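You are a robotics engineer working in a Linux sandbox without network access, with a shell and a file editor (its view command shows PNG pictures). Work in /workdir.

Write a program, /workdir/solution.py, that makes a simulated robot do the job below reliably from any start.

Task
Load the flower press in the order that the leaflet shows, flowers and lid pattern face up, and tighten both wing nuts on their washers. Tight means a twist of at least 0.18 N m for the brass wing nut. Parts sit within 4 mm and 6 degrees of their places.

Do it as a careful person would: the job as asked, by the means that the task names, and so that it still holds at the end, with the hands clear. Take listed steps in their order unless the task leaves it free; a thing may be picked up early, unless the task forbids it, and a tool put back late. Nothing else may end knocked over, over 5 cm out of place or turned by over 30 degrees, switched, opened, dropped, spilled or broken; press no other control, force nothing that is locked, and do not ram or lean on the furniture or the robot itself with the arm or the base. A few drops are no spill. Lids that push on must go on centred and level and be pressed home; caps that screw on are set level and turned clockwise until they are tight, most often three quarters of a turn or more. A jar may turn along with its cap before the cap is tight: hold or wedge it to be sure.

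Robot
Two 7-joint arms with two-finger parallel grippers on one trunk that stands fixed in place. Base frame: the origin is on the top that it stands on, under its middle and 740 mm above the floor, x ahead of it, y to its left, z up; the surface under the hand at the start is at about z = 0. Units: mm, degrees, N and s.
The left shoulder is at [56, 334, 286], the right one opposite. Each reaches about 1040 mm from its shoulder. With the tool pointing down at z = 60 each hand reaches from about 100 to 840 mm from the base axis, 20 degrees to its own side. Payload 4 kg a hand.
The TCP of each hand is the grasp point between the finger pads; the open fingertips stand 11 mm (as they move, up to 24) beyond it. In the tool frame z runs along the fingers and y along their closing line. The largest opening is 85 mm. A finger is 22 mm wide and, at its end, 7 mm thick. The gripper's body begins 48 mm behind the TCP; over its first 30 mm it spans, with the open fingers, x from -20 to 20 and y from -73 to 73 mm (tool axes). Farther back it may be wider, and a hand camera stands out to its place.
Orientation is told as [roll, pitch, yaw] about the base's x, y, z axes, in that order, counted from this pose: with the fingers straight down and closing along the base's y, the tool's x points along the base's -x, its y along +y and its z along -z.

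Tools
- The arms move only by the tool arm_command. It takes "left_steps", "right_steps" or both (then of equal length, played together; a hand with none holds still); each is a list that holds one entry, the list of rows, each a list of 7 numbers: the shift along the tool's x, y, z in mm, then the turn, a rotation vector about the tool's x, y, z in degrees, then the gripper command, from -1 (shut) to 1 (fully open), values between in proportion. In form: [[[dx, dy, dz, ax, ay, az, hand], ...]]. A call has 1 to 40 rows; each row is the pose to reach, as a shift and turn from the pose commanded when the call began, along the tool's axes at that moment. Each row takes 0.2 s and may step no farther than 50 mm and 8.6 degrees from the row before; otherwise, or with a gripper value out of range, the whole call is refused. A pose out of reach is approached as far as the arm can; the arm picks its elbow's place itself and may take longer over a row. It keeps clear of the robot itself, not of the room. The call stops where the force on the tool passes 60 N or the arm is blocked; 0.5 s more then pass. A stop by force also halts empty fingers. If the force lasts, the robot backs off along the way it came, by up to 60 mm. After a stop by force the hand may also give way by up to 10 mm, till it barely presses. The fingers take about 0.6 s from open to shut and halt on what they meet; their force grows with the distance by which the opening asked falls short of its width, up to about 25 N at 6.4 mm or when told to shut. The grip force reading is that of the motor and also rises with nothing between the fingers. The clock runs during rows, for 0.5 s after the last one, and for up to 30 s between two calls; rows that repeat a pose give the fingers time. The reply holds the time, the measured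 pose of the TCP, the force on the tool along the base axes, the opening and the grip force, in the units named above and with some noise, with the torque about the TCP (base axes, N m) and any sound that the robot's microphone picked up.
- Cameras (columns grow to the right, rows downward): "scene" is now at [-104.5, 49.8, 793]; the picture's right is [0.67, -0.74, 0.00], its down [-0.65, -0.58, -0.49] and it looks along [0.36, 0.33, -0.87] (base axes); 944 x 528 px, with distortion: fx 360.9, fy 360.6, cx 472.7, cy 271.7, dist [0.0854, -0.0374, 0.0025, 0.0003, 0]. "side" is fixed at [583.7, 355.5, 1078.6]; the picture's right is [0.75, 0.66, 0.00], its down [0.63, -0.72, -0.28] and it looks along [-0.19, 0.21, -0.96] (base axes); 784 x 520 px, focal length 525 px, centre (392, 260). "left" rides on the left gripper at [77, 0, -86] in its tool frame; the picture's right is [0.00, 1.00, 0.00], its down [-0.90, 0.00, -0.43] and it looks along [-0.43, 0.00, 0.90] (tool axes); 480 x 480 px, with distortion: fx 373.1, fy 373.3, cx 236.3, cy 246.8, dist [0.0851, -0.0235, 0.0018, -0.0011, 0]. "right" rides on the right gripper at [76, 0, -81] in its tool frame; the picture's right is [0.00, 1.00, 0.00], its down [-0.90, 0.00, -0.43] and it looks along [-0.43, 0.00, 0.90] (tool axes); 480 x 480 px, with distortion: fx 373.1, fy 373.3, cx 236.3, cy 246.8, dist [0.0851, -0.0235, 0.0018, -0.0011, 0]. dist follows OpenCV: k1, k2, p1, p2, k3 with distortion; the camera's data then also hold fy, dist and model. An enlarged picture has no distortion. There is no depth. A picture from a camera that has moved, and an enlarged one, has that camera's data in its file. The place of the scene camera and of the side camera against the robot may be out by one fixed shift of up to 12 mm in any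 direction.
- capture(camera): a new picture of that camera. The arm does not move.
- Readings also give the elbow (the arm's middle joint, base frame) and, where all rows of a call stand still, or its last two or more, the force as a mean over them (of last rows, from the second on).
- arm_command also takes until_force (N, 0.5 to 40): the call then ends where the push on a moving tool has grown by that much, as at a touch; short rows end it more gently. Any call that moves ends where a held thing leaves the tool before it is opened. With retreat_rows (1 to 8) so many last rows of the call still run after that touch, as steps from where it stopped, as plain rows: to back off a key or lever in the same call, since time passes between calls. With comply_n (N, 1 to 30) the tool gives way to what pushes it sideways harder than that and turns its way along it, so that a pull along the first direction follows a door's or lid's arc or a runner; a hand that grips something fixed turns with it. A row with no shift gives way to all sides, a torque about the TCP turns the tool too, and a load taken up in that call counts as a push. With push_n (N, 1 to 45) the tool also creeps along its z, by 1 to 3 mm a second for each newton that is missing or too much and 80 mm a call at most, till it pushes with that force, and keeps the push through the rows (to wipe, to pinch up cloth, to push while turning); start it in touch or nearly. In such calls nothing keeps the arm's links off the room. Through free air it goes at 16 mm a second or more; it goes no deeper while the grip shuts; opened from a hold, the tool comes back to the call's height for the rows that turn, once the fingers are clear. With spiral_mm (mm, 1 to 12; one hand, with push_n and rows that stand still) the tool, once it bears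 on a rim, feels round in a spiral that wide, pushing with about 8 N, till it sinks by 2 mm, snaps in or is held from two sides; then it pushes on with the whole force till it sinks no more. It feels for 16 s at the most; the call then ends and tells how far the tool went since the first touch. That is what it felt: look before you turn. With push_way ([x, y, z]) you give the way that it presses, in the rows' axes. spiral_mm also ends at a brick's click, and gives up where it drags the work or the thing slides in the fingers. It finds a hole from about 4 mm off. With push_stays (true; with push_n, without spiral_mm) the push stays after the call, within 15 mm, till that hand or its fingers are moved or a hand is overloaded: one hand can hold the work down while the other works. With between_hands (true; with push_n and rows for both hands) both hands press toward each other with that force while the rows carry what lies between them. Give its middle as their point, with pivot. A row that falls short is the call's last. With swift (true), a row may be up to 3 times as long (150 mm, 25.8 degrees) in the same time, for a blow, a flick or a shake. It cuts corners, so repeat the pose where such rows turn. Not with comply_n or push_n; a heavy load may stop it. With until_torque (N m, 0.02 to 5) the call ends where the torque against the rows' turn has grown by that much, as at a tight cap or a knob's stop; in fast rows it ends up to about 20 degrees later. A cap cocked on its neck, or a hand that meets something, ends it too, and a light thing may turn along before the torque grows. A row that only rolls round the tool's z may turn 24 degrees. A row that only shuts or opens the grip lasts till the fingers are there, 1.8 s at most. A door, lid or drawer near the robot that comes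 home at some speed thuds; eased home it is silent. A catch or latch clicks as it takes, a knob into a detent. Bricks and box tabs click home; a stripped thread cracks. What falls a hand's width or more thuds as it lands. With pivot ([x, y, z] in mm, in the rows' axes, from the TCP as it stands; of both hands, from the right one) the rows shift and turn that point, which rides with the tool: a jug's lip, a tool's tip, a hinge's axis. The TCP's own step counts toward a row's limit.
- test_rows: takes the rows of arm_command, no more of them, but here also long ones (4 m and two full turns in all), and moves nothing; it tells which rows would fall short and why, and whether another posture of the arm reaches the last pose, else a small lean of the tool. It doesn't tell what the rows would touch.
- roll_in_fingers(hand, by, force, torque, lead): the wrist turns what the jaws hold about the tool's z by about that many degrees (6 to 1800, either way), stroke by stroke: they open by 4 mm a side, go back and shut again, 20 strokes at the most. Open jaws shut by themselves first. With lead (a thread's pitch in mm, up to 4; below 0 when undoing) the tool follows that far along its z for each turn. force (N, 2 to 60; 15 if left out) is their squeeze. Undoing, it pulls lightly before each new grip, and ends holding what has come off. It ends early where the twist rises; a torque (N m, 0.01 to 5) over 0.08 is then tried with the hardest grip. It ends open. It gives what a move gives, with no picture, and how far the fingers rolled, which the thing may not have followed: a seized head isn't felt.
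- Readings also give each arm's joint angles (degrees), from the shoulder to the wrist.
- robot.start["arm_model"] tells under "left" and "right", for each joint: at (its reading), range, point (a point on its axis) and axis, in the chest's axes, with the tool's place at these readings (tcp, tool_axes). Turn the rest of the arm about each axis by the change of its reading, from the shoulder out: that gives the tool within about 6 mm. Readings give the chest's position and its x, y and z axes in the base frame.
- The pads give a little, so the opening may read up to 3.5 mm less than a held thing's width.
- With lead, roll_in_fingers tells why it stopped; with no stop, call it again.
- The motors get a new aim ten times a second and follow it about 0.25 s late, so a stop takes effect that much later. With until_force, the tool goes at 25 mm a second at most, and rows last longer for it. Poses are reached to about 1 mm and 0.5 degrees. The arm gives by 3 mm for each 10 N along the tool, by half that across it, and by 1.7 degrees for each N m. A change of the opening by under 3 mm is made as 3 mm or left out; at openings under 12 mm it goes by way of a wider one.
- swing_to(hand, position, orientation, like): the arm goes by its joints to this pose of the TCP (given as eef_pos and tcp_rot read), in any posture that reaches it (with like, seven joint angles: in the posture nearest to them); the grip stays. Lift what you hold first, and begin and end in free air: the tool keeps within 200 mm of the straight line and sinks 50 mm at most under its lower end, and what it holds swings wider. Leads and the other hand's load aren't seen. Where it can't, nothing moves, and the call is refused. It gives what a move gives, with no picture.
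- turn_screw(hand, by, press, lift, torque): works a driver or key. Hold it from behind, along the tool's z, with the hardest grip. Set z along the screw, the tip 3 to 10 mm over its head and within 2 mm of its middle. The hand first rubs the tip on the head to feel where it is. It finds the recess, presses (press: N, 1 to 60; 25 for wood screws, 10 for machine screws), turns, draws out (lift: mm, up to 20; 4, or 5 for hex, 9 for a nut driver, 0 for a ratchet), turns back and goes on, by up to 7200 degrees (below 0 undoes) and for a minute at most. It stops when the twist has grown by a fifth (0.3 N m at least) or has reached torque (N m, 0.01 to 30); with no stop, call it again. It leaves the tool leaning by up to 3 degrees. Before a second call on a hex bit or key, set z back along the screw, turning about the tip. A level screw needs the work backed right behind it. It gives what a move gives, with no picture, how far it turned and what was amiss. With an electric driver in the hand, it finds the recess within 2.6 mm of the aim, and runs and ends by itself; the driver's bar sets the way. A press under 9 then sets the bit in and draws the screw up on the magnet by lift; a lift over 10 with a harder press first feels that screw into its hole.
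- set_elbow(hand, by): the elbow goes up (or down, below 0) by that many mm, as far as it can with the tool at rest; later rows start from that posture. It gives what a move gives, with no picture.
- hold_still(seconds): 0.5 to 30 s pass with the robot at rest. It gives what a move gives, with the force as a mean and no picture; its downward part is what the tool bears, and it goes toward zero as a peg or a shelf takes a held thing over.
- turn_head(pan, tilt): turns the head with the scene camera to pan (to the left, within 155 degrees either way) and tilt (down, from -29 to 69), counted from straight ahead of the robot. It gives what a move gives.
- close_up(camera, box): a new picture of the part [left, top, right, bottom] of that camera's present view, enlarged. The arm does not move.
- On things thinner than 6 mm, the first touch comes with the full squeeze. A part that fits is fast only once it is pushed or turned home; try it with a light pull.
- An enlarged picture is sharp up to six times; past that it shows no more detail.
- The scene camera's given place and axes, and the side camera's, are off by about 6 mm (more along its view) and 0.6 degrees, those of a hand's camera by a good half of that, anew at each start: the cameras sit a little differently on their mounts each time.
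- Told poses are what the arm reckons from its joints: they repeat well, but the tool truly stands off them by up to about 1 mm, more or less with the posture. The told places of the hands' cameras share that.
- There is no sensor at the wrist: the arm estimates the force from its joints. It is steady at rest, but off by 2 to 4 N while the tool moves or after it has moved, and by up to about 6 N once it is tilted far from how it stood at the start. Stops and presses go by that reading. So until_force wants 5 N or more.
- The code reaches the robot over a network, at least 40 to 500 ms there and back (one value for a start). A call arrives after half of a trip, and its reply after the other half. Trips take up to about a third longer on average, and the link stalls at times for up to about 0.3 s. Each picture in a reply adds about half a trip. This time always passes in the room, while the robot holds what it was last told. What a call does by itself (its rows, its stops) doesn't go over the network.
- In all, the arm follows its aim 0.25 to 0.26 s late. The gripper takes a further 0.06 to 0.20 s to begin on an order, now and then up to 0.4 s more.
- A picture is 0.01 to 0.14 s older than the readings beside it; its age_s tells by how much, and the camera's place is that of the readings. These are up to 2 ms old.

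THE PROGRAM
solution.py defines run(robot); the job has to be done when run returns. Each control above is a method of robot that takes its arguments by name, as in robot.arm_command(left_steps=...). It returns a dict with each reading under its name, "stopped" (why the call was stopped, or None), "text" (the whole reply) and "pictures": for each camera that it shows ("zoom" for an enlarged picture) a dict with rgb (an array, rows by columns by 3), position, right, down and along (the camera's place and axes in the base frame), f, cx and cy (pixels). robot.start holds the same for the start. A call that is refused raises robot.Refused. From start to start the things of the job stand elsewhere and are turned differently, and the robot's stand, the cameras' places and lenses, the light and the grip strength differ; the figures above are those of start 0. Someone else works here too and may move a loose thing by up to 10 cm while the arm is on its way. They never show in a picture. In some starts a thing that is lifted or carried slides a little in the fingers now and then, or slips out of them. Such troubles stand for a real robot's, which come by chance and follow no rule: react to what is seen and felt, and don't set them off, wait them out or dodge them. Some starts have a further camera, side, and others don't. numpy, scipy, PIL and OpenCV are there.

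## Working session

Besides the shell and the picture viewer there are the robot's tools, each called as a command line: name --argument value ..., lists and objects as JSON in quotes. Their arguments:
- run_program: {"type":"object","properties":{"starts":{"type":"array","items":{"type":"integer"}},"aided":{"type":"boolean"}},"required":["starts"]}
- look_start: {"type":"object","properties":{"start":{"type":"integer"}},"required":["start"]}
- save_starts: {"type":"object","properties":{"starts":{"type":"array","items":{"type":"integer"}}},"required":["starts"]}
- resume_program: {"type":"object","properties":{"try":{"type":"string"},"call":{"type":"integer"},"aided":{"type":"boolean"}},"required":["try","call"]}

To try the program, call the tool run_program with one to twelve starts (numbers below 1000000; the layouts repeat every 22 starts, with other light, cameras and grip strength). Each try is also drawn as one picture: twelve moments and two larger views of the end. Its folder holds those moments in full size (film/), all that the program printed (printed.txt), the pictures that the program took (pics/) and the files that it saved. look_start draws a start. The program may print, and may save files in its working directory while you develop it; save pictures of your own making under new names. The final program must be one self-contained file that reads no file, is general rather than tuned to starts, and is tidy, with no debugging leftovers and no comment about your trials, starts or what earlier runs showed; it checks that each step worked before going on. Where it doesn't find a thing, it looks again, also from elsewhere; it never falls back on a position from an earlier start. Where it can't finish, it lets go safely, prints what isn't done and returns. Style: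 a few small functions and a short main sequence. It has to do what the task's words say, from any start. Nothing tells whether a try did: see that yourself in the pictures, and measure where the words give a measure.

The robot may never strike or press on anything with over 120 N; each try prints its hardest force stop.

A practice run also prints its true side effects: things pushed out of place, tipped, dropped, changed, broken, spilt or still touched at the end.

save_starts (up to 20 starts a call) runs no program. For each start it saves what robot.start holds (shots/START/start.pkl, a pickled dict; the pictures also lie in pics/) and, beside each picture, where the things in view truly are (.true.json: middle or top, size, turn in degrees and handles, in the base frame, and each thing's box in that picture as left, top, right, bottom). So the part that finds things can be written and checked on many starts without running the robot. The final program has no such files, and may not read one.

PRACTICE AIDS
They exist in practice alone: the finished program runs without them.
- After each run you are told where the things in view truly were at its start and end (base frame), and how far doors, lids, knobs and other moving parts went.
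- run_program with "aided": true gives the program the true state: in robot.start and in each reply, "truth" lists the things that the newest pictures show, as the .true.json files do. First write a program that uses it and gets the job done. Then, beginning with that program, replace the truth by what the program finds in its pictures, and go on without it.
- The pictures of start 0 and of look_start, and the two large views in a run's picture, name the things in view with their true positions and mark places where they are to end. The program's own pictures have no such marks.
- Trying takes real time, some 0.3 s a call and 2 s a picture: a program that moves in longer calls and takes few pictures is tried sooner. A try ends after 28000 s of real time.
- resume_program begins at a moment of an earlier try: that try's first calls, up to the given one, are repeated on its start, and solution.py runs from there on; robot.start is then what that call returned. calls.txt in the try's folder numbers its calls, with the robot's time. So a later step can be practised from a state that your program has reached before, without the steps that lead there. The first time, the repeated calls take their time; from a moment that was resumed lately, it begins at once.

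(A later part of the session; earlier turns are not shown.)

```bash
cd /workdir; cat src/h_nuts.py
```

```text
# Standing a wing nut up and setting it on its bolt

def settled(bench, view, nut):
    """The nut's pose slid along the line of sight until it rests on the surface that it is nearest to."""
    low = nut.at(NUT_CORNERS)[:, 2].min()
    drop = min((level - low for level in (0, DECK, bench.press.place[2] + bench.top)), key=abs)
    return Pose(slid_to(view, nut.place, nut.place[2] + drop), nut.axes) if abs(drop) < 3 else nut


def measure_nut(bench, nut):
    """The loose nut near this pose, seen from where the hand is."""
    close = close_look(bench, nut.at(NUT_MIDDLE), 32)
    seen = nut_in(close, nut.at(NUT_MIDDLE), 12, nut)
    log('nut', ps(seen))
    if seen.support < 0.8:
        save(close, 'nutbad', guess=_pl(nut))
    expect(seen.support > 0.6, 'the nut is not where it was')
    return settled(bench, close, seen if seen.axes[:, 0] @ nut.axes[:, 0] > 0 else seen.turned(UP * 180))


def close_in(bench, nut, grip_for):
    """Hover a little way behind the grip for a nut, and measure the nut until both agree."""
    for _ in range(3):
        grip = grip_for(nut)
        expect(bench.hand.ease(grip) > -3, 'the nut is out of reach as it lies')
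        bench.hand.travel(grip @ Pose([0, 0, -50]))
        nut = measure_nut(bench, nut)
        change = grip.inverse() @ grip_for(nut)
        if norm(change.place) < 6 and norm(turn_of(change.axes)) < 8:
            return nut
        expect(norm(turn_of(change.axes)) < 30, 'the nut does not lie as it did')
    raise Trouble('the nut does not keep still')


def top_grip(nut, twist):
    """The grip from above, turned by this much from the line of the wings; also the width and the depth that it takes."""
    corners, axes = nut.at(NUT_CORNERS), attitude(nut.yaw + 90 + twist)
    across = corners @ axes[:, 1]
    middle = (corners[across < across.min() + 1].mean(0) + corners[across > across.max() - 1].mean(0)) / 2
    tips = max(corners[:, 2].min() + 0.5, middle[2] - 8)
    return Pose([*middle[:2], tips + finger_length(np.ptp(across))], axes), np.ptp(across), middle[2] - tips


def best_twist(bench, nut, twists):
    """The twist whose grip clears the press and has not failed before, as near to the line of the wings as may be."""
    def worth(twist):
        grip, width, _ = top_grip(nut, twist)
        links = grip.at(block([-20, 0, 20], np.linspace(-1, 1, 13) * (width / 2 + 42), [0]))
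        room = min(bench.clearance(links), 5) if nut.place[2] < bench.top - 5 else 5
        failed = any(grip.gap_to(miss) < 15 and abs(grip.axes[:, 1] @ miss.axes[:, 1]) > 0.8 for miss in bench.misses)
        return 10 * room - 20 * failed + bench.merit(grip) - abs(wrap(twist, 180)) / 20

    return max(twists, key=worth)


def take_from_above(bench, nut, twists):
    twist = best_twist(bench, nut, twists)
    log('twist', twist)
    bench.hand.grip(top_grip(nut, twist)[1] + 10)
    nut = close_in(bench, nut, lambda nut: top_grip(nut, twist)[0])
    grip, width, depth = top_grip(nut, twist)
    bench.pinch(nut, NUT_CORNERS, grip, width, depth - 1)


def leaning_grip(nut):
    """The grip on a lying nut's wing tips from which the hand can stand it up."""
    corner = Pose(nut.at(UP * 14.5), attitude(bearing(nut.axes[:, 2]), 50)).lifted_to(nut.at(NUT_CORNERS)[:, 2].min() + 1)
    return corner @ Pose([11, 0, -finger_length(SPAN)])


def over_lid(bench, end, axes):
    """The tool's pose with these axes that holds the nut just over the middle of the lid, a little towards one end."""
    nut = Pose([0, 0, 0], axes) @ bench.held
    fingertips = block([-11, 11], [0], [finger_length(bench.hand.gap)]) @ axes.T
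    low = np.vstack([nut.at(NUT_CORNERS), fingertips])[:, 2].min()
    return Pose(bench.press.at([15 * end, 0, bench.top + 0.6 - low]) - nut.at(NUT_MIDDLE) * [1, 1, 0], axes)


def set_down(bench, pose):
    """Lower the held nut to the lid, let it go and draw back; tell how it was laid and how it lies."""
    hand = bench.hand
    hand.travel(pose + UP * 20)
    hand.feel(hand.trimmed(pose), 6)
    say(hand, 'set down')
    expect(bench.holds(), 'the nut has slipped out of the fingers')
    laid = hand.now @ bench.held
    bench.release(SPAN + 11)
    hand.move(hand.aim @ Pose([0, 0, -45]), step=15)
    return laid, measure_nut(bench, laid)


def lay_on_lid(bench, end, nut):
    """Bring a nut to the lid: upright, or lying with its wings level and to a side from which the hand can lean in."""
    def worth(pose):
        laid = pose @ bench.held
        grips = [leaning_grip(Pose(laid.place, spin(play) @ laid.axes)) for play in (-20, 20) if laid.tilt > 45]
        return min(bench.merit(grip) for grip in grips + [pose]) + sum(bench.hand.ease(grip) for grip in grips) / 100

    for _ in range(4):
        take_from_above(bench, nut, range(0, 360, 30))
        bench.find_press()
        held = Pose([0, 0, 0], attitude(0)) @ bench.held
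        lean = np.clip(held.tilt - 92, 0, 30) * -np.sign(held.axes[0, 2]) if bench.hand.gap > SPAN - 2 else 0
        laid, nut = set_down(bench, max((over_lid(bench, end, attitude(yaw, lean)) for yaw in range(0, 360, 10)), key=worth))
        if nut.tilt < 15 or nut.tilt < 104 and nut.axes[:, 2] @ laid.axes[:, 2] > 0.93:
            return nut
    raise Trouble('the nut does not lie as it is laid')


def stand_up(bench, end, nut):
    """Take a nut that lies on the lid with the hand leaning one way, and set it down with the hand leaning the other."""
    nut = close_in(bench, nut, leaning_grip)
    bench.pinch(nut, NUT_CORNERS, leaning_grip(nut), SPAN, 2.5)
    check_part(bench, NUT)
    yaw, lean, _ = angles_of(bench.hand.aim.axes)
    lean = max(lean - (bench.hand.aim @ bench.held).tilt + 10, -40)
    poses = (over_lid(bench, end, attitude(yaw + k, lean)) for k in sorted(range(-180, 180, 15), key=abs))
    _, nut = set_down(bench, max(poses, key=bench.merit))
    expect(nut.tilt < 15, 'the nut did not stay upright')
    return nut


def fit_nut(bench, end):
    """Find a wing nut, get it upright and set it on a bolt."""
    nut, _ = find_part(bench, brass_spots, nut_in, NUT_MIDDLE, 36)
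    nut = lay_on_lid(bench, end, nut)
    take_from_above(bench, stand_up(bench, end, nut) if nut.tilt > 45 else nut, (0, 180))
    check_part(bench, NUT)
    expect((bench.hand.aim @ bench.held).tilt < 15, 'the nut did not stay upright')
    bench.bolts_bare = False
    put_on_bolt(bench, end, NUT, LEAD_IN - 0.4)


def nut_on(bench, end):
    """The nut that stands on this bolt, or None."""
    view = bench.find_press()
    guess = bench.bolt(end, BOLT_TOP - LEAD_IN - 3)
    nut = nut_in(bench.hand.enlarge(view, guess.at(NUT_MIDDLE), 28), guess.at(NUT_MIDDLE), 6)
    log('NUT ON?', ps(nut), nut.place - guess.place)
    return nut if nut.support > 0.6 and nut.tilt < 8 and nut.gap_to(guess) < 3 and nut.place[2] < BOLT_TOP - 2 else None


# Tightening

PUSH, TIGHT, LEAST_TIGHT = 40.0, 0.40, 0.27


def on_wings(nut, turned=0.0, depth=-1.5, lean=(0, 0, 0)):
    """The tool's pose with the wings between the fingertips, which are aimed this far under the top of the hub."""
    hub = Pose(nut.place + UP * (HUB_HEIGHT - depth), turn(lean) @ attitude(nut.yaw - turned))
    return hub @ Pose([0, 0, -finger_length(4)])


def reach_over(bench, end):
    """Measure the nut on a bolt from close by, and bring the open fingers round it with half a turn to go."""
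    hand, nut = bench.hand, nut_on(bench, end)
    expect(nut, 'there is no nut on the bolt')
    flip = max((0, 180), key=lambda flip: min(hand.ease(on_wings(nut, flip + turned)) for turned in range(0, 181, 15)))
    nut = nut.turned(UP * flip)
    hand.grip(SPAN + 11)
    hand.travel(on_wings(nut) + UP * 45)
    nut = refine([close_look(bench, nut.at(NUT_MIDDLE), 26)], NUT, nut, (2, 2, 2, 2, 2, 4), 2.5, 0.25)
    log('over', ps(nut))
    expect(nut.support > 0.6, 'the nut is not where it was')
    nut = Pose(nut.place, spin(nut.yaw))
    hand.sink(on_wings(nut))
    return nut


def shut_on_wings(hand):
    hand.grip(0)
    expect(2 < hand.gap < 6, 'the fingers have not shut on the wings')


def let_go_of_wings(hand, nut, turned):
    """Take the weight off before opening, and open wide before rising."""
    hand.move(on_wings(nut, turned, 1), step=6)
    hand.grip(SPAN + 11)


def swing_back(hand, nut):
    """Go back by half a turn with the fingers open; tell the nut's pose one stroke further down."""
    nut, turned = nut + UP * -PITCH / 2, wrap(nut.yaw - angles_of(hand.aim.axes)[0] - 90) + 90
    hand.play([on_wings(nut, angle) for angle in (*np.linspace(turned, 0, 9), 0)])
    return nut


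def free_stroke(hand, nut):
    """Half a turn of a nut that runs freely, under a light push that keeps the press still."""
    shut_on_wings(hand)
    hand.play([on_wings(nut, turned, 5.5) for turned in (0, *np.linspace(0, 180, 9), 180)])
    say(hand, 'free')
    let_go_of_wings(hand, nut, 180)


def follow_press(bench):
    """Look past the fingers at the lid; tell by how much the press has turned since it was last seen."""
    lid = bench.press + UP * bench.top
    seen = refine([bench.hand.look()], BOARD, lid, (3, 3, 0, 0, 0, 4), 6, 0.8)
    log('   lid', round(wrap(seen.yaw - lid.yaw), 1), round(seen.support, 2), round(seen.seen, 2))
    if seen.support < 0.9:
        return 0.0
    bench.press = seen + UP * -bench.top
    return abs(wrap(seen.yaw - lid.yaw))


def firm_stroke(bench, end, nut, twists):
    """Up to half a turn in small steps, noting the twist; tell whether the nut is tight.

    The hand bears down hard and leans towards the far end of the press, so that the table's friction holds it."""
    hand, give, lean = bench.hand, np.zeros(3), bench.press.axes[:, 1] * -3 * end
    follow_press(bench)
    shut_on_wings(hand)
    try:
        for turned in [0] * 5 + list(range(10, 181, 10)):
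            give += (hand.force - UP * PUSH) / [3, 3, 4] * (0.3 if turned else 1)
            expect(not hand.move(on_wings(nut, turned, 0, lean) + give, step=4), 'the hand was stopped on the nut')
            twists += [hand.torque[2]] if turned else []
            log('  firm', turned, hand.force, hand.torque[2], give, hand.gap, round(wrap(angles_of(hand.now.axes)[0] - nut.yaw + turned), 1))
            if np.mean(twists[-3:]) > TIGHT:
                return True
            if turned and turned % 20 == 0 and follow_press(bench) > 4:
                expect(np.mean(twists[-3:]) > LEAST_TIGHT, 'the press turns along before the nut is tight')
                return True
        return False
    finally:
        hand.move(on_wings(nut, turned - 10, 0, lean) + give)
        let_go_of_wings(hand, nut, turned - 10)


def tighten_nut(bench, end):
    """Run a nut down its bolt and tighten it on its washer."""
    hand, twists = bench.hand, [0.0, 0.0]
    nut = reach_over(bench, end)
    seat = bench.press.place[2] + bench.top + WASHER_THICKNESS
    while min(nut.place[2], BOLT_TOP - LEAD_IN) > seat + 1.7 * PITCH:
        free_stroke(hand, nut)
        follow_press(bench)
        nut = swing_back(hand, nut)
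    ck(bench, f'rundown{end}')
    for _ in range(7):
        if firm_stroke(bench, end, nut, twists):
            print(f'A wing nut is tight at {np.mean(twists[-3:]):.2f} N m.')
            bench.tight.add(end)
            return
        nut = swing_back(hand, nut)
    raise Trouble('the nut does not get tight')


def nut_is_tight(bench, end):
    """Whether this bolt's nut has taken the twist and sits down on its washer."""
    nut = end in bench.tight and nut_on(bench, end)
    return nut and nut.place[2] < bench.press.place[2] + bench.top + WASHER_THICKNESS + 2
```

run_program --starts '[1,2,3,4,9,10,11,12]'

```text
start 1: the program ran to its end; ended at 1412 s after 864 calls; force stops 0; side effects: none; picture: runs/032_start1/film.png
truly, at the start (base frame, mm): flower press base middle [450.0, 607.0, 33.0], turned -128.0 degrees; corrugated card layer middle [638.0, 655.0, 14.0], turned -177.0 degrees; blue daisy blotter middle [216.0, 499.0, 14.0], turned 178.0 degrees; corrugated card layer middle [219.0, 582.0, 14.0], turned 178.0 degrees; cream fern blotter middle [641.0, 572.0, 14.0], turned -177.0 degrees; corrugated card layer middle [645.0, 489.0, 14.0], turned -177.0 degrees; pink viola blotter middle [221.0, 665.0, 14.0], turned 178.0 degrees; corrugated card layer middle [213.0, 416.0, 14.0], turned 178.0 degrees; wooden press lid middle [649.0, 406.0, 17.0], turned -177.0 degrees; steel washer middle [456.0, 409.0, 16.0], turned -174.0 degrees; steel washer middle [406.0, 404.0, 16.0], turned -174.0 degrees; brass wing nut middle [341.0, 537.0, 6.0], turned -7.0 degrees; brass wing nut middle [408.0, 474.0, 6.0], turned 55.0 degrees; flower press leaflet middle [447.0, 243.0, 133.0], turned -177.0 degrees; white tray middle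 [580.0, -35.0, 12.0], turned 0.0 degrees; pressing block middle [290.0, -200.0, 18.0], turned 20.0 degrees
truly, at the end (base frame, mm): flower press base middle [435.0, 687.0, 33.0], turned 158.0 degrees; corrugated card layer middle [435.0, 687.0, 25.0], turned 158.0 degrees; blue daisy blotter middle [435.0, 687.0, 22.0], turned 158.0 degrees; corrugated card layer middle [436.0, 687.0, 33.0], turned 158.0 degrees; cream fern blotter middle [436.0, 688.0, 29.0], turned 158.0 degrees; corrugated card layer middle [436.0, 688.0, 18.0], turned 158.0 degrees; pink viola blotter middle [435.0, 688.0, 37.0], turned -22.0 degrees; corrugated card layer middle [436.0, 686.0, 41.0], turned 158.0 degrees; wooden press lid middle [436.0, 687.0, 48.0], turned 158.0 degrees; steel washer middle [368.0, 715.0, 54.0], turned 156.0 degrees; steel washer middle [503.0, 660.0, 54.0], turned 160.0 degrees; brass wing nut middle [368.0, 715.0, 64.0], turned 72.0 degrees; brass wing nut middle [503.0, 660.0, 64.0], turned 58.0 degrees; ribbed drying rack middle [217.0, 541.0, 6.0], turned 178.0 degrees; flower press leaflet middle [447.0, 243.0, 133.0], turned -177.0 degrees; ribbed drying rack middle [643.0, 531.0, 6.0], turned -177.0 degrees
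truly, parts that move: pink mailer left inner wall turns from 90 (shut) to 0 (open) degrees: 0 at the start, 0 to 0 on the way, 0 at the end; pink mailer left wall top turns from 90 (shut) to 0 (open) degrees: 0 at the start, 0 to 0 on the way, 0 at the end
A wing nut is tight at 0.42 N m.
A wing nut is tight at 0.42 N m.
The press is loaded and both wing nuts are tight.

start 2: the program ran to its end; ended at 1409 s after 918 calls; force stops 0; side effects: none; picture: runs/032_start2/film.png
truly, at the start (base frame, mm): flower press base middle [419.0, 581.0, 33.0], turned -179.0 degrees; corrugated card layer middle [651.0, 648.0, 14.0], turned -177.0 degrees; blue daisy blotter middle [169.0, 498.0, 14.0], turned 179.0 degrees; corrugated card layer middle [170.0, 581.0, 14.0], turned 179.0 degrees; cream fern blotter middle [655.0, 565.0, 14.0], turned -177.0 degrees; corrugated card layer middle [660.0, 482.0, 14.0], turned -177.0 degrees; pink viola blotter middle [172.0, 664.0, 14.0], turned 179.0 degrees; corrugated card layer middle [168.0, 415.0, 14.0], turned 179.0 degrees; wooden press lid middle [664.0, 399.0, 17.0], turned -177.0 degrees; steel washer middle [452.0, 388.0, 16.0], turned 179.0 degrees; steel washer middle [402.0, 388.0, 16.0], turned 179.0 degrees; brass wing nut middle [443.0, 655.0, 6.0], turned 61.0 degrees; brass wing nut middle [377.0, 474.0, 6.0], turned -173.0 degrees; flower press leaflet middle [523.0, 221.0, 133.0], turned -176.0 degrees; white tray middle [580.0, -35.0, 12.0], turned 0.0 degrees; pink mailer left front ear middle [-117.0, 654.0, 2.0], turned to -0.0 degrees (shut 90.0, open 0.0)
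truly, at the end (base frame, mm): flower press base middle [419.0, 580.0, 33.0], turned 177.0 degrees; corrugated card layer middle [419.0, 580.0, 25.0], turned -3.0 degrees; blue daisy blotter middle [418.0, 580.0, 22.0], turned 177.0 degrees; corrugated card layer middle [420.0, 581.0, 33.0], turned 177.0 degrees; cream fern blotter middle [418.0, 580.0, 29.0], turned 177.0 degrees; corrugated card layer middle [419.0, 580.0, 18.0], turned -3.0 degrees; pink viola blotter middle [419.0, 581.0, 37.0], turned 177.0 degrees; corrugated card layer middle [419.0, 580.0, 41.0], turned 177.0 degrees; wooden press lid middle [419.0, 581.0, 48.0], turned -3.0 degrees; steel washer middle [491.0, 576.0, 54.0], turned 178.0 degrees; steel washer middle [346.0, 584.0, 54.0], turned 177.0 degrees; brass wing nut middle [346.0, 585.0, 64.0], turned 129.0 degrees; brass wing nut middle [492.0, 576.0, 64.0], turned 108.0 degrees; hardware block middle [427.0, 388.0, 8.0], turned 179.0 degrees; flower press leaflet middle [523.0, 221.0, 133.0], turned -176.0 degrees; ribbed drying rack middle [657.0, 523.0, 6.0], turned -177.0 degrees
truly, parts that move: pink mailer left front ear turns from 90 (shut) to 0 (open) degrees: -0 at the start, -0 to -0 on the way, -0 at the end; pink mailer left inner wall turns from 90 (shut) to 0 (open) degrees: 0 at the start, 0 to 0 on the way, 0 at the end; pink mailer left wall top turns from 90 (shut) to 0 (open) degrees: 0 at the start, 0 to 0 on the way, 0 at the end
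Trying again: not all that is needed can be seen.
Trying again: not all that is needed can be seen.
A wing nut is tight at 0.44 N m.
Trying again: the fingers closed on nothing.
A wing nut is tight at 0.47 N m.
The press is loaded and both wing nuts are tight.

start 3: the program ran to its end; ended at 1312 s after 859 calls; force stops 0; side effects: none; picture: runs/032_start3/film.png
truly, at the start (base frame, mm): flower press base middle [432.0, 474.0, 33.0], turned -175.0 degrees; corrugated card layer middle [641.0, 669.0, 14.0], turned -175.0 degrees; blue daisy blotter middle [173.0, 494.0, 14.0], turned -179.0 degrees; corrugated card layer middle [171.0, 577.0, 14.0], turned -179.0 degrees; cream fern blotter middle [648.0, 586.0, 14.0], turned -175.0 degrees; corrugated card layer middle [655.0, 503.0, 14.0], turned -175.0 degrees; pink viola blotter middle [170.0, 660.0, 14.0], turned -179.0 degrees; corrugated card layer middle [175.0, 411.0, 14.0], turned -179.0 degrees; wooden press lid middle [662.0, 421.0, 17.0], turned -175.0 degrees; steel washer middle [445.0, 402.0, 16.0], turned -180.0 degrees; steel washer middle [395.0, 402.0, 16.0], turned -180.0 degrees; brass wing nut middle [339.0, 628.0, 6.0], turned 121.0 degrees; brass wing nut middle [406.0, 374.0, 8.0], turned -178.0 degrees; flower press leaflet middle [484.0, 226.0, 133.0], turned 175.0 degrees; pressing block middle [290.0, -200.0, 18.0], turned 20.0 degrees; white tray middle [580.0, -35.0, 12.0], turned 0.0 degrees
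truly, at the end (base frame, mm): flower press base middle [432.0, 475.0, 33.0], turned -177.0 degrees; corrugated card layer middle [432.0, 474.0, 25.0], turned -176.0 degrees; blue daisy blotter middle [432.0, 474.0, 22.0], turned -177.0 degrees; corrugated card layer middle [432.0, 474.0, 33.0], turned -176.0 degrees; cream fern blotter middle [432.0, 475.0, 29.0], turned -177.0 degrees; corrugated card layer middle [432.0, 474.0, 18.0], turned -177.0 degrees; pink viola blotter middle [433.0, 474.0, 37.0], turned -177.0 degrees; corrugated card layer middle [433.0, 474.0, 41.0], turned -177.0 degrees; wooden press lid middle [432.0, 475.0, 48.0], turned -176.0 degrees; steel washer middle [505.0, 479.0, 54.0], turned -177.0 degrees; steel washer middle [360.0, 471.0, 54.0], turned -178.0 degrees; brass wing nut middle [360.0, 470.0, 64.0], turned 144.0 degrees; brass wing nut middle [505.0, 479.0, 64.0], turned 135.0 degrees; hardware block middle [422.0, 403.0, 8.0], turned -180.0 degrees; flower press leaflet middle [484.0, 226.0, 133.0], turned 175.0 degrees; pressing block middle [290.0, -200.0, 18.0], turned 20.0 degrees
truly, parts that move: pink mailer left inner wall turns from 90 (shut) to 0 (open) degrees: 0 at the start, 0 to 0 on the way, 0 at the end; pink mailer left wall top turns from 90 (shut) to 0 (open) degrees: 0 at the start, 0 to 0 on the way, 0 at the end
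Trying again: not all that is needed can be seen.
Trying again: not all that is needed can be seen.
A wing nut is tight at 0.41 N m.
Trying again: the fingers closed on nothing.
A wing nut is tight at 0.47 N m.
The press is loaded and both wing nuts are tight.

start 4: the program ran to its end; ended at 1379 s after 949 calls; force stops 0; side effects: none; picture: runs/032_start4/film.png
truly, at the start (base frame, mm): flower press base middle [413.0, 488.0, 33.0], turned 177.0 degrees; corrugated card layer middle [611.0, 670.0, 14.0], turned -175.0 degrees; blue daisy blotter middle [195.0, 494.0, 14.0], turned -180.0 degrees; corrugated card layer middle [195.0, 577.0, 14.0], turned -180.0 degrees; cream fern blotter middle [619.0, 588.0, 14.0], turned -175.0 degrees; corrugated card layer middle [626.0, 505.0, 14.0], turned -175.0 degrees; pink viola blotter middle [194.0, 660.0, 14.0], turned -180.0 degrees; corrugated card layer middle [195.0, 411.0, 14.0], turned -180.0 degrees; wooden press lid middle [634.0, 422.0, 17.0], turned -175.0 degrees; steel washer middle [443.0, 415.0, 16.0], turned 179.0 degrees; steel washer middle [393.0, 416.0, 16.0], turned 179.0 degrees; brass wing nut middle [383.0, 628.0, 6.0], turned -39.0 degrees; brass wing nut middle [449.0, 575.0, 6.0], turned 103.0 degrees; ribbed drying rack middle [623.0, 546.0, 6.0], turned -175.0 degrees; flower press leaflet middle [367.0, 256.0, 133.0], turned -180.0 degrees; hardware block middle [418.0, 415.0, 8.0], turned 179.0 degrees
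truly, at the end (base frame, mm): flower press base middle [413.0, 491.0, 33.0], turned 171.0 degrees; corrugated card layer middle [413.0, 490.0, 41.0], turned 171.0 degrees; blue daisy blotter middle [413.0, 491.0, 22.0], turned 171.0 degrees; corrugated card layer middle [414.0, 490.0, 25.0], turned 171.0 degrees; cream fern blotter middle [413.0, 491.0, 29.0], turned 171.0 degrees; corrugated card layer middle [414.0, 491.0, 18.0], turned 171.0 degrees; pink viola blotter middle [413.0, 491.0, 37.0], turned 171.0 degrees; corrugated card layer middle [413.0, 491.0, 33.0], turned 171.0 degrees; wooden press lid middle [413.0, 492.0, 48.0], turned 171.0 degrees; steel washer middle [485.0, 481.0, 54.0], turned 172.0 degrees; steel washer middle [341.0, 502.0, 54.0], turned 170.0 degrees; brass wing nut middle [341.0, 502.0, 64.0], turned -77.0 degrees; brass wing nut middle [485.0, 480.0, 64.0], turned -76.0 degrees; hardware block middle [418.0, 415.0, 8.0], turned 179.0 degrees; flower press leaflet middle [367.0, 256.0, 133.0], turned -180.0 degrees; ribbed drying rack middle [195.0, 536.0, 6.0], turned -180.0 degrees
truly, parts that move: pink mailer left inner wall turns from 90 (shut) to 0 (open) degrees: 0 at the start, 0 to 0 on the way, 0 at the end; pink mailer left wall top turns from 90 (shut) to 0 (open) degrees: 0 at the start, 0 to 0 on the way, 0 at the end
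Trying again: not all that is needed can be seen.
Trying again: not all that is needed can be seen.
Trying again: not all that is needed can be seen.
Trying again: not all that is needed can be seen.
A wing nut is tight at 0.45 N m.
A wing nut is tight at 0.42 N m.
The press is loaded and both wing nuts are tight.

start 9: the program ran to its end; ended at 485 s after 276 calls; force stops 0; side effects: none; picture: runs/032_start9/film.png
truly, at the start (base frame, mm): flower press base middle [585.0, -569.0, 33.0], turned 52.0 degrees; corrugated card layer middle [709.0, -804.0, 14.0], turned 92.0 degrees; blue daisy blotter middle [536.0, -344.0, 14.0], turned 89.0 degrees; corrugated card layer middle [619.0, -345.0, 14.0], turned 89.0 degrees; cream fern blotter middle [626.0, -807.0, 14.0], turned 92.0 degrees; corrugated card layer middle [543.0, -810.0, 14.0], turned 92.0 degrees; pink viola blotter middle [702.0, -346.0, 14.0], turned 89.0 degrees; corrugated card layer middle [453.0, -342.0, 14.0], turned 89.0 degrees; wooden press lid middle [460.0, -813.0, 17.0], turned 92.0 degrees; steel washer middle [452.0, -597.0, 16.0], turned 95.0 degrees; steel washer middle [447.0, -547.0, 16.0], turned 95.0 degrees; brass wing nut middle [456.0, -644.0, 17.0], turned 95.0 degrees; brass wing nut middle [762.0, -382.0, 6.0], turned 18.0 degrees; pink mailer left lid wing middle [452.0, -26.0, 2.0], turned to 0.0 degrees (shut 90.0, open 0.0); pink mailer left back ear middle [536.0, -33.0, 2.0], turned to 0.0 degrees (shut 90.0, open 0.0); pink mailer lid middle [452.0, 80.0, 2.0], turned to -0.0 degrees (shut 90.0, open 0.0)
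truly, at the end (base frame, mm): flower press base middle [585.0, -569.0, 33.0], turned 52.0 degrees; corrugated card layer middle [586.0, -570.0, 34.0], turned -128.0 degrees; blue daisy blotter middle [585.0, -570.0, 21.0], turned 52.0 degrees; corrugated card layer middle [585.0, -570.0, 18.0], turned 52.0 degrees; cream fern blotter middle [626.0, -807.0, 14.0], turned 92.0 degrees; corrugated card layer middle [586.0, -570.0, 30.0], turned -128.0 degrees; pink viola blotter middle [702.0, -346.0, 14.0], turned 89.0 degrees; corrugated card layer middle [558.0, -555.0, 25.0], turned -37.0 degrees; wooden press lid middle [460.0, -813.0, 17.0], turned 92.0 degrees; steel washer middle [452.0, -597.0, 16.0], turned 95.0 degrees; steel washer middle [447.0, -547.0, 16.0], turned 95.0 degrees; brass wing nut middle [456.0, -644.0, 17.0], turned 95.0 degrees; brass wing nut middle [762.0, -382.0, 6.0], turned 18.0 degrees; hardware block middle [450.0, -572.0, 8.0], turned 95.0 degrees; pink mailer left lid wing middle [452.0, -26.0, 2.0], turned to 0.0 degrees (shut 90.0, open 0.0); pink mailer left back ear middle [536.0, -33.0, 2.0], turned to 0.0 degrees (shut 90.0, open 0.0)
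truly, parts that move: pink mailer left lid wing turns from 90 (shut) to 0 (open) degrees: 0 at the start, 0 to 0 on the way, 0 at the end; pink mailer left back ear turns from 90 (shut) to 0 (open) degrees: 0 at the start, 0 to 0 on the way, 0 at the end; pink mailer lid turns from 90 (shut) to 0 (open) degrees: -0 at the start, -0 to -0 on the way, -0 at the end; pink mailer left inner wall turns from 90 (shut) to 0 (open) degrees: 0 at the start, 0 to 0 on the way, 0 at the end
Trying again: the arm was stopped or lost its load on the way.
Trying again: not all that is needed can be seen.
Trying again: not all that is needed can be seen.
Trying again: not all that is needed can be seen.
Trying again: not all that is needed can be seen.
Not done: load layer 3 (card); load layer 4 (fern); load layer 5 (card); load layer 6 (viola); load layer 7 (card); load layer 8 (lid); fit the first washer; fit the second washer; set on the first wing nut; tighten the first wing nut; set on the second wing nut; tighten the second wing nut

start 10: the program ran to its end; ended at 1327 s after 805 calls; force stops 0; side effects: none; picture: runs/032_start10/film.png
truly, at the start (base frame, mm): flower press base middle [415.0, 494.0, 33.0], turned 169.0 degrees; corrugated card layer middle [631.0, 671.0, 14.0], turned -176.0 degrees; blue daisy blotter middle [187.0, 509.0, 14.0], turned -174.0 degrees; corrugated card layer middle [178.0, 591.0, 14.0], turned -174.0 degrees; cream fern blotter middle [637.0, 588.0, 14.0], turned -176.0 degrees; corrugated card layer middle [643.0, 505.0, 14.0], turned -176.0 degrees; pink viola blotter middle [169.0, 674.0, 14.0], turned -174.0 degrees; corrugated card layer middle [196.0, 426.0, 14.0], turned -174.0 degrees; wooden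 press lid middle [649.0, 422.0, 17.0], turned -176.0 degrees; steel washer middle [430.0, 399.0, 16.0], turned -176.0 degrees; steel washer middle [380.0, 395.0, 16.0], turned -176.0 degrees; brass wing nut middle [423.0, 641.0, 6.0], turned 143.0 degrees; brass wing nut middle [399.0, 569.0, 6.0], turned 12.0 degrees; flower press leaflet middle [424.0, 227.0, 133.0], turned -175.0 degrees; hardware block middle [405.0, 397.0, 8.0], turned -176.0 degrees; ribbed drying rack middle [640.0, 547.0, 6.0], turned -176.0 degrees
truly, at the end (base frame, mm): flower press base middle [416.0, 495.0, 33.0], turned 168.0 degrees; corrugated card layer middle [417.0, 495.0, 41.0], turned -11.0 degrees; blue daisy blotter middle [416.0, 494.0, 22.0], turned 168.0 degrees; corrugated card layer middle [417.0, 494.0, 25.0], turned 168.0 degrees; cream fern blotter middle [417.0, 494.0, 29.0], turned -12.0 degrees; corrugated card layer middle [416.0, 495.0, 18.0], turned -12.0 degrees; pink viola blotter middle [417.0, 495.0, 37.0], turned 168.0 degrees; corrugated card layer middle [417.0, 494.0, 33.0], turned 168.0 degrees; wooden press lid middle [416.0, 495.0, 48.0], turned -12.0 degrees; steel washer middle [488.0, 479.0, 54.0], turned 168.0 degrees; steel washer middle [345.0, 509.0, 54.0], turned 169.0 degrees; brass wing nut middle [345.0, 509.0, 64.0], turned -82.0 degrees; brass wing nut middle [488.0, 480.0, 64.0], turned -81.0 degrees; hardware block middle [405.0, 397.0, 8.0], turned -176.0 degrees; flower press leaflet middle [424.0, 227.0, 133.0], turned -175.0 degrees; ribbed drying rack middle [183.0, 550.0, 6.0], turned -174.0 degrees
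truly, parts that move: pink mailer left inner wall turns from 90 (shut) to 0 (open) degrees: 0 at the start, 0 to 0 on the way, 0 at the end
A wing nut is tight at 0.47 N m.
A wing nut is tight at 0.45 N m.
The press is loaded and both wing nuts are tight.

start 11: the program ran to its end; ended at 1164 s after 814 calls; force stops 0; side effects: none; picture: runs/032_start11/film.png
truly, at the start (base frame, mm): flower press base middle [500.0, 537.0, 33.0], turned 86.0 degrees; corrugated card layer middle [641.0, 658.0, 14.0], turned -176.0 degrees; blue daisy blotter middle [202.0, 497.0, 14.0], turned -177.0 degrees; corrugated card layer middle [198.0, 580.0, 14.0], turned -177.0 degrees; cream fern blotter middle [647.0, 576.0, 14.0], turned -176.0 degrees; corrugated card layer middle [653.0, 493.0, 14.0], turned -176.0 degrees; pink viola blotter middle [194.0, 662.0, 14.0], turned -177.0 degrees; corrugated card layer middle [207.0, 414.0, 14.0], turned -177.0 degrees; wooden press lid middle [659.0, 410.0, 17.0], turned -176.0 degrees; steel washer middle [448.0, 397.0, 16.0], turned -179.0 degrees; steel washer middle [398.0, 397.0, 16.0], turned -179.0 degrees; brass wing nut middle [407.0, 463.0, 6.0], turned -128.0 degrees; brass wing nut middle [358.0, 660.0, 6.0], turned -89.0 degrees; flower press leaflet middle [430.0, 250.0, 133.0], turned 179.0 degrees; ribbed drying rack middle [200.0, 538.0, 6.0], turned -177.0 degrees; white tray middle [580.0, -35.0, 12.0], turned 0.0 degrees
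truly, at the end (base frame, mm): flower press base middle [493.0, 538.0, 33.0], turned 80.0 degrees; corrugated card layer middle [494.0, 538.0, 25.0], turned 80.0 degrees; blue daisy blotter middle [494.0, 537.0, 22.0], turned -100.0 degrees; corrugated card layer middle [493.0, 537.0, 33.0], turned -100.0 degrees; cream fern blotter middle [493.0, 537.0, 29.0], turned 80.0 degrees; corrugated card layer middle [492.0, 538.0, 18.0], turned -100.0 degrees; pink viola blotter middle [493.0, 537.0, 37.0], turned -100.0 degrees; corrugated card layer middle [493.0, 538.0, 41.0], turned -100.0 degrees; wooden press lid middle [492.0, 538.0, 48.0], turned 80.0 degrees; steel washer middle [480.0, 466.0, 54.0], turned -100.0 degrees; steel washer middle [505.0, 610.0, 54.0], turned -101.0 degrees; brass wing nut middle [480.0, 466.0, 64.0], turned -139.0 degrees; brass wing nut middle [505.0, 610.0, 64.0], turned -155.0 degrees; hardware block middle [423.0, 397.0, 8.0], turned -179.0 degrees; ribbed drying rack middle [650.0, 534.0, 6.0], turned -176.0 degrees; flower press leaflet middle [430.0, 250.0, 133.0], turned 179.0 degrees
truly, parts that move: pink mailer left inner wall turns from 90 (shut) to 0 (open) degrees: 0 at the start, 0 to 0 on the way, 0 at the end; pink mailer left wall top turns from 90 (shut) to 0 (open) degrees: 0 at the start, 0 to 0 on the way, 0 at the end
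A wing nut is tight at 0.43 N m.
A wing nut is tight at 0.44 N m.
The press is loaded and both wing nuts are tight.

start 12: the program ran to its end; ended at 823 s after 404 calls; force stops 0; side effects: none; picture: runs/032_start12/film.png
truly, at the start (base frame, mm): flower press base middle [412.0, 608.0, 33.0], turned -82.0 degrees; corrugated card layer middle [637.0, 659.0, 14.0], turned 180.0 degrees; blue daisy blotter middle [216.0, 500.0, 14.0], turned 180.0 degrees; corrugated card layer middle [217.0, 583.0, 14.0], turned 180.0 degrees; cream fern blotter middle [637.0, 576.0, 14.0], turned 180.0 degrees; corrugated card layer middle [636.0, 493.0, 14.0], turned 180.0 degrees; pink viola blotter middle [217.0, 666.0, 14.0], turned 180.0 degrees; corrugated card layer middle [216.0, 417.0, 14.0], turned 180.0 degrees; wooden press lid middle [636.0, 410.0, 17.0], turned 180.0 degrees; steel washer middle [453.0, 395.0, 16.0], turned -178.0 degrees; steel washer middle [403.0, 393.0, 16.0], turned -178.0 degrees; brass wing nut middle [357.0, 458.0, 6.0], turned 0.0 degrees; brass wing nut middle [442.0, 466.0, 6.0], turned -162.0 degrees; flower press leaflet middle [356.0, 212.0, 133.0], turned 177.0 degrees; hardware block middle [428.0, 394.0, 8.0], turned -178.0 degrees; ribbed drying rack middle [637.0, 535.0, 6.0], turned 180.0 degrees
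truly, at the end (base frame, mm): flower press base middle [412.0, 608.0, 33.0], turned -82.0 degrees; corrugated card layer middle [617.0, 649.0, 14.0], turned -180.0 degrees; blue daisy blotter middle [216.0, 500.0, 14.0], turned 180.0 degrees; corrugated card layer middle [412.0, 608.0, 22.0], turned 98.0 degrees; cream fern blotter middle [635.0, 577.0, 14.0], turned -179.0 degrees; corrugated card layer middle [434.0, 609.0, 18.0], turned -98.0 degrees; pink viola blotter middle [217.0, 666.0, 14.0], turned 180.0 degrees; corrugated card layer middle [216.0, 417.0, 14.0], turned 180.0 degrees; wooden press lid middle [636.0, 410.0, 17.0], turned 180.0 degrees; steel washer middle [453.0, 395.0, 16.0], turned -178.0 degrees; steel washer middle [403.0, 393.0, 16.0], turned -178.0 degrees; brass wing nut middle [357.0, 458.0, 6.0], turned 0.0 degrees; brass wing nut middle [442.0, 466.0, 6.0], turned -162.0 degrees; ribbed drying rack middle [637.0, 535.0, 6.0], turned 180.0 degrees; hardware block middle [428.0, 394.0, 8.0], turned -178.0 degrees; flower press leaflet middle [356.0, 212.0, 133.0], turned 177.0 degrees
truly, parts that move: pink mailer left inner wall turns from 90 (shut) to 0 (open) degrees: 0 at the start, 0 to 0 on the way, 0 at the end
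Trying again: the arm was stopped or lost its load on the way.
Trying again: not all that is needed can be seen.
Trying again: not all that is needed can be seen.
Trying again: not all that is needed can be seen.
Trying again: not all that is needed can be seen.
Trying again: not all that is needed can be seen.
Trying again: not all that is needed can be seen.
Trying again: not all that is needed can be seen.
Trying again: not all that is needed can be seen.
Trying again: not all that is needed can be seen.
Trying again: the arm was stopped or lost its load on the way.
Trying again: not all that is needed can be seen.
Trying again: not all that is needed can be seen.
Not done: load layer 1 (card); load layer 2 (daisy); load layer 3 (card); load layer 4 (fern); load layer 5 (card); load layer 6 (viola); load layer 7 (card); load layer 8 (lid); fit the first washer; fit the second washer; set on the first wing nut; tighten the first wing nut; set on the second wing nut; tighten the second wing nut
```

```bash
cd /workdir; grep -n -B8 -A25 -m1 TROUBLE runs/032_start9/log.txt | cut -c1-230; ls runs/032_start9 runs/032_start9/film | head -60
```

```text
53-  board daisy [ 584.26 -572.02   23.89] ypr[51.72  1.81 -0.74] s1.00/1.00 0.68 False
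54-  board card [ 447.97 -564.45  -10.13] ypr[94.89 -1.02 -2.56] s0.88/1.00 0.41 False
55-  board card [ 454.34 -345.12   17.18] ypr[89.38  0.16  0.3 ] s0.92/1.00 0.37 True
56-  board viola [ 702.63 -347.84   16.02] ypr[89.39  0.18 -1.88] s1.00/0.82 0.57 True
57-layer card [ 453.83 -343.07   16.48] ypr[89.44  0.07 -0.02] s0.98/1.00 card 0 180
58-150s at grip [ 453.8 -343.7   31. ] [-90.6   0.1   0.2] err [ 0.18 -0.12 -0.92] gap 72.1 F [-1.7 -0.1  1.2] T [ 0.04 -0.33 -0.05] q [-10  38 -11 116  14  27  78]  
59-152s gripped [ 454.1 -343.8   31.5] [-90.2   0.1   0.2] err [ 0.48 -0.22 -0.42] gap 54.1 F [-1.5 -0.5  0.7] T [ 0.07 -0.19 -0.15] q [-10  38 -11 116  14  27  78]  
60-held [ 0.67 -0.01 -0.25] ypr[ 0.15  0.04 -0.1 ] 0.89 0.59 54.1 0 0
61:TROUBLE the arm was stopped or lost its load on the way 158.2 stopped in row 20 (right hand): the held thing left the tool; the commanded pose is now the measured one
62-top [ 584.69 -571.58   22.6 ] ypr[51.85  0.    0.  ] s0.73/1.00
63-bolts [ 584.86 -570.28   -0.76] ypr[51.91  0.    0.  ] s0.00/0.00 [np.float64(0.88), np.float64(0.86)] 145.34
64-ON? card daisy [-1.12 -0.68 -4.42] 0.73
65-  board card [ 555.57 -556.88   27.07] ypr[143.14  14.33  -0.09] s0.97/1.00 0.4 False
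66-  board viola [ 702.55 -348.05   16.14] ypr[89.35  0.24 -1.77] s1.00/0.82 0.51 True
67-  board lid [ 458.76 -815.96   23.42] ypr[92.15 -0.76  1.47] s1.00/1.00 0.43 True
68-  board fern [ 623.91 -809.49   15.29] ypr[92.4  -0.31 -2.2 ] s1.00/1.00 0.3 True
69-  board card [ 707.34 -806.23   14.54] ypr[92.27  0.15 -0.55] s0.94/0.95 0.28 True
70-  board card [ 541.41 -812.84   16.33] ypr[92.32 -0.63 -1.38] s0.96/1.00 0.32 True
71-layer card [ 542.11 -811.43   16.39] ypr[92.28  0.05 -0.08] s0.99/1.00 card 0 180
72-208s at grip [ 542.1 -810.8   30.4] [-87.9   0.1   0.1] err [-0.38  0.96 -1.14] gap 72.8 F [ 0.9  1.1 -0.8] T [-0.1  0.1  0. ] q [-46  67  -3  44   3  69 136]  
73-210s gripped [ 542.2 -811.    30.9] [-87.5   0.    0.1] err [-0.28  0.76 -0.64] gap 54.1 F [ 0.8  0.8 -1.2] T [-0.09  0.13  0.01] q [-46  67  -3  44   3  69 136]  
74-held [ 0.68  0.21 -0.12] ypr[0.07 0.14 0.02] 0.99 0.57 54.1 0 0
75-top [ 584.53 -571.53   22.69] ypr[51.83  0.    0.  ] s0.93/0.45
76-bolts [ 584.73 -570.15   -0.54] ypr[51.92  0.    0.  ] s0.00/0.00 [np.float64(0.86), np.float64(0.81)] 145.53
77-held [-0.03 -0.07 -0.15] ypr[ 0.03 -0.03  0.35] 0.98 0.58 54.1 0 0
78-231s entered [ 585.4 -570.7   72.2] [51.7  0.1  0.2] err [ 0.42  0.22 -0.34] gap 54.1 F [0.  0.9 0.2] T [-0.15 -0.16 -0.02] q [-12  51  24  76 -22  58 -88]  
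79-held [-0.03 -0.06  0.03] ypr[ 0.01 -0.05  0.56] 0.99 0.58 54.1 0 0
80-through [-0.24 -0.99 58.  ] ypr[179.58  -0.03   0.69]
81-tip [ 0.14 -0.49  0.  ] 0.88
82-234s down [ 584.3 -570.4   47.9] [52.2  0.   1. ] err [-0.08 -0.11  3.66] gap 54.1 F [-2.2  1.6  6.7] T [-0.21 -0.14  0.03] q [-13  53  23  76 -22  57 -87]  
83-top [ 584.35 -570.61   31.42] ypr[52.19  0.    0.  ] s0.98/1.00
84-bolts [ 585.05 -570.35   -0.45] ypr[51.89  0.    0.  ] s0.00/0.00 [np.float64(0.88), np.float64(0.84)] 145.6
85-ON? card card [-0.62  0.39  4.06] 0.98
86-layer card [ 709.36 -805.97   17.44] ypr[92.26 -0.35  0.11] s0.97/1.00 card 36 0
runs/032_start9:
calls.txt
ck_left12.txt
ck_left13.txt
ck_left14.txt
film
film.png
log.txt
pics
printed.txt
solution.py
v001_noton.pkl
v002_noton.pkl
v003_noton.pkl
v004_noton.pkl
v005_noton.pkl
v006_noton.pkl
v007_noton.pkl

runs/032_start9/film:
00_0s.png
01_30s.png
02_50s.png
03_78s.png
04_105s.png
05_134s.png
06_167s.png
07_208s.png
08_263s.png
09_331s.png
10_395s.png
11_485s.png
```

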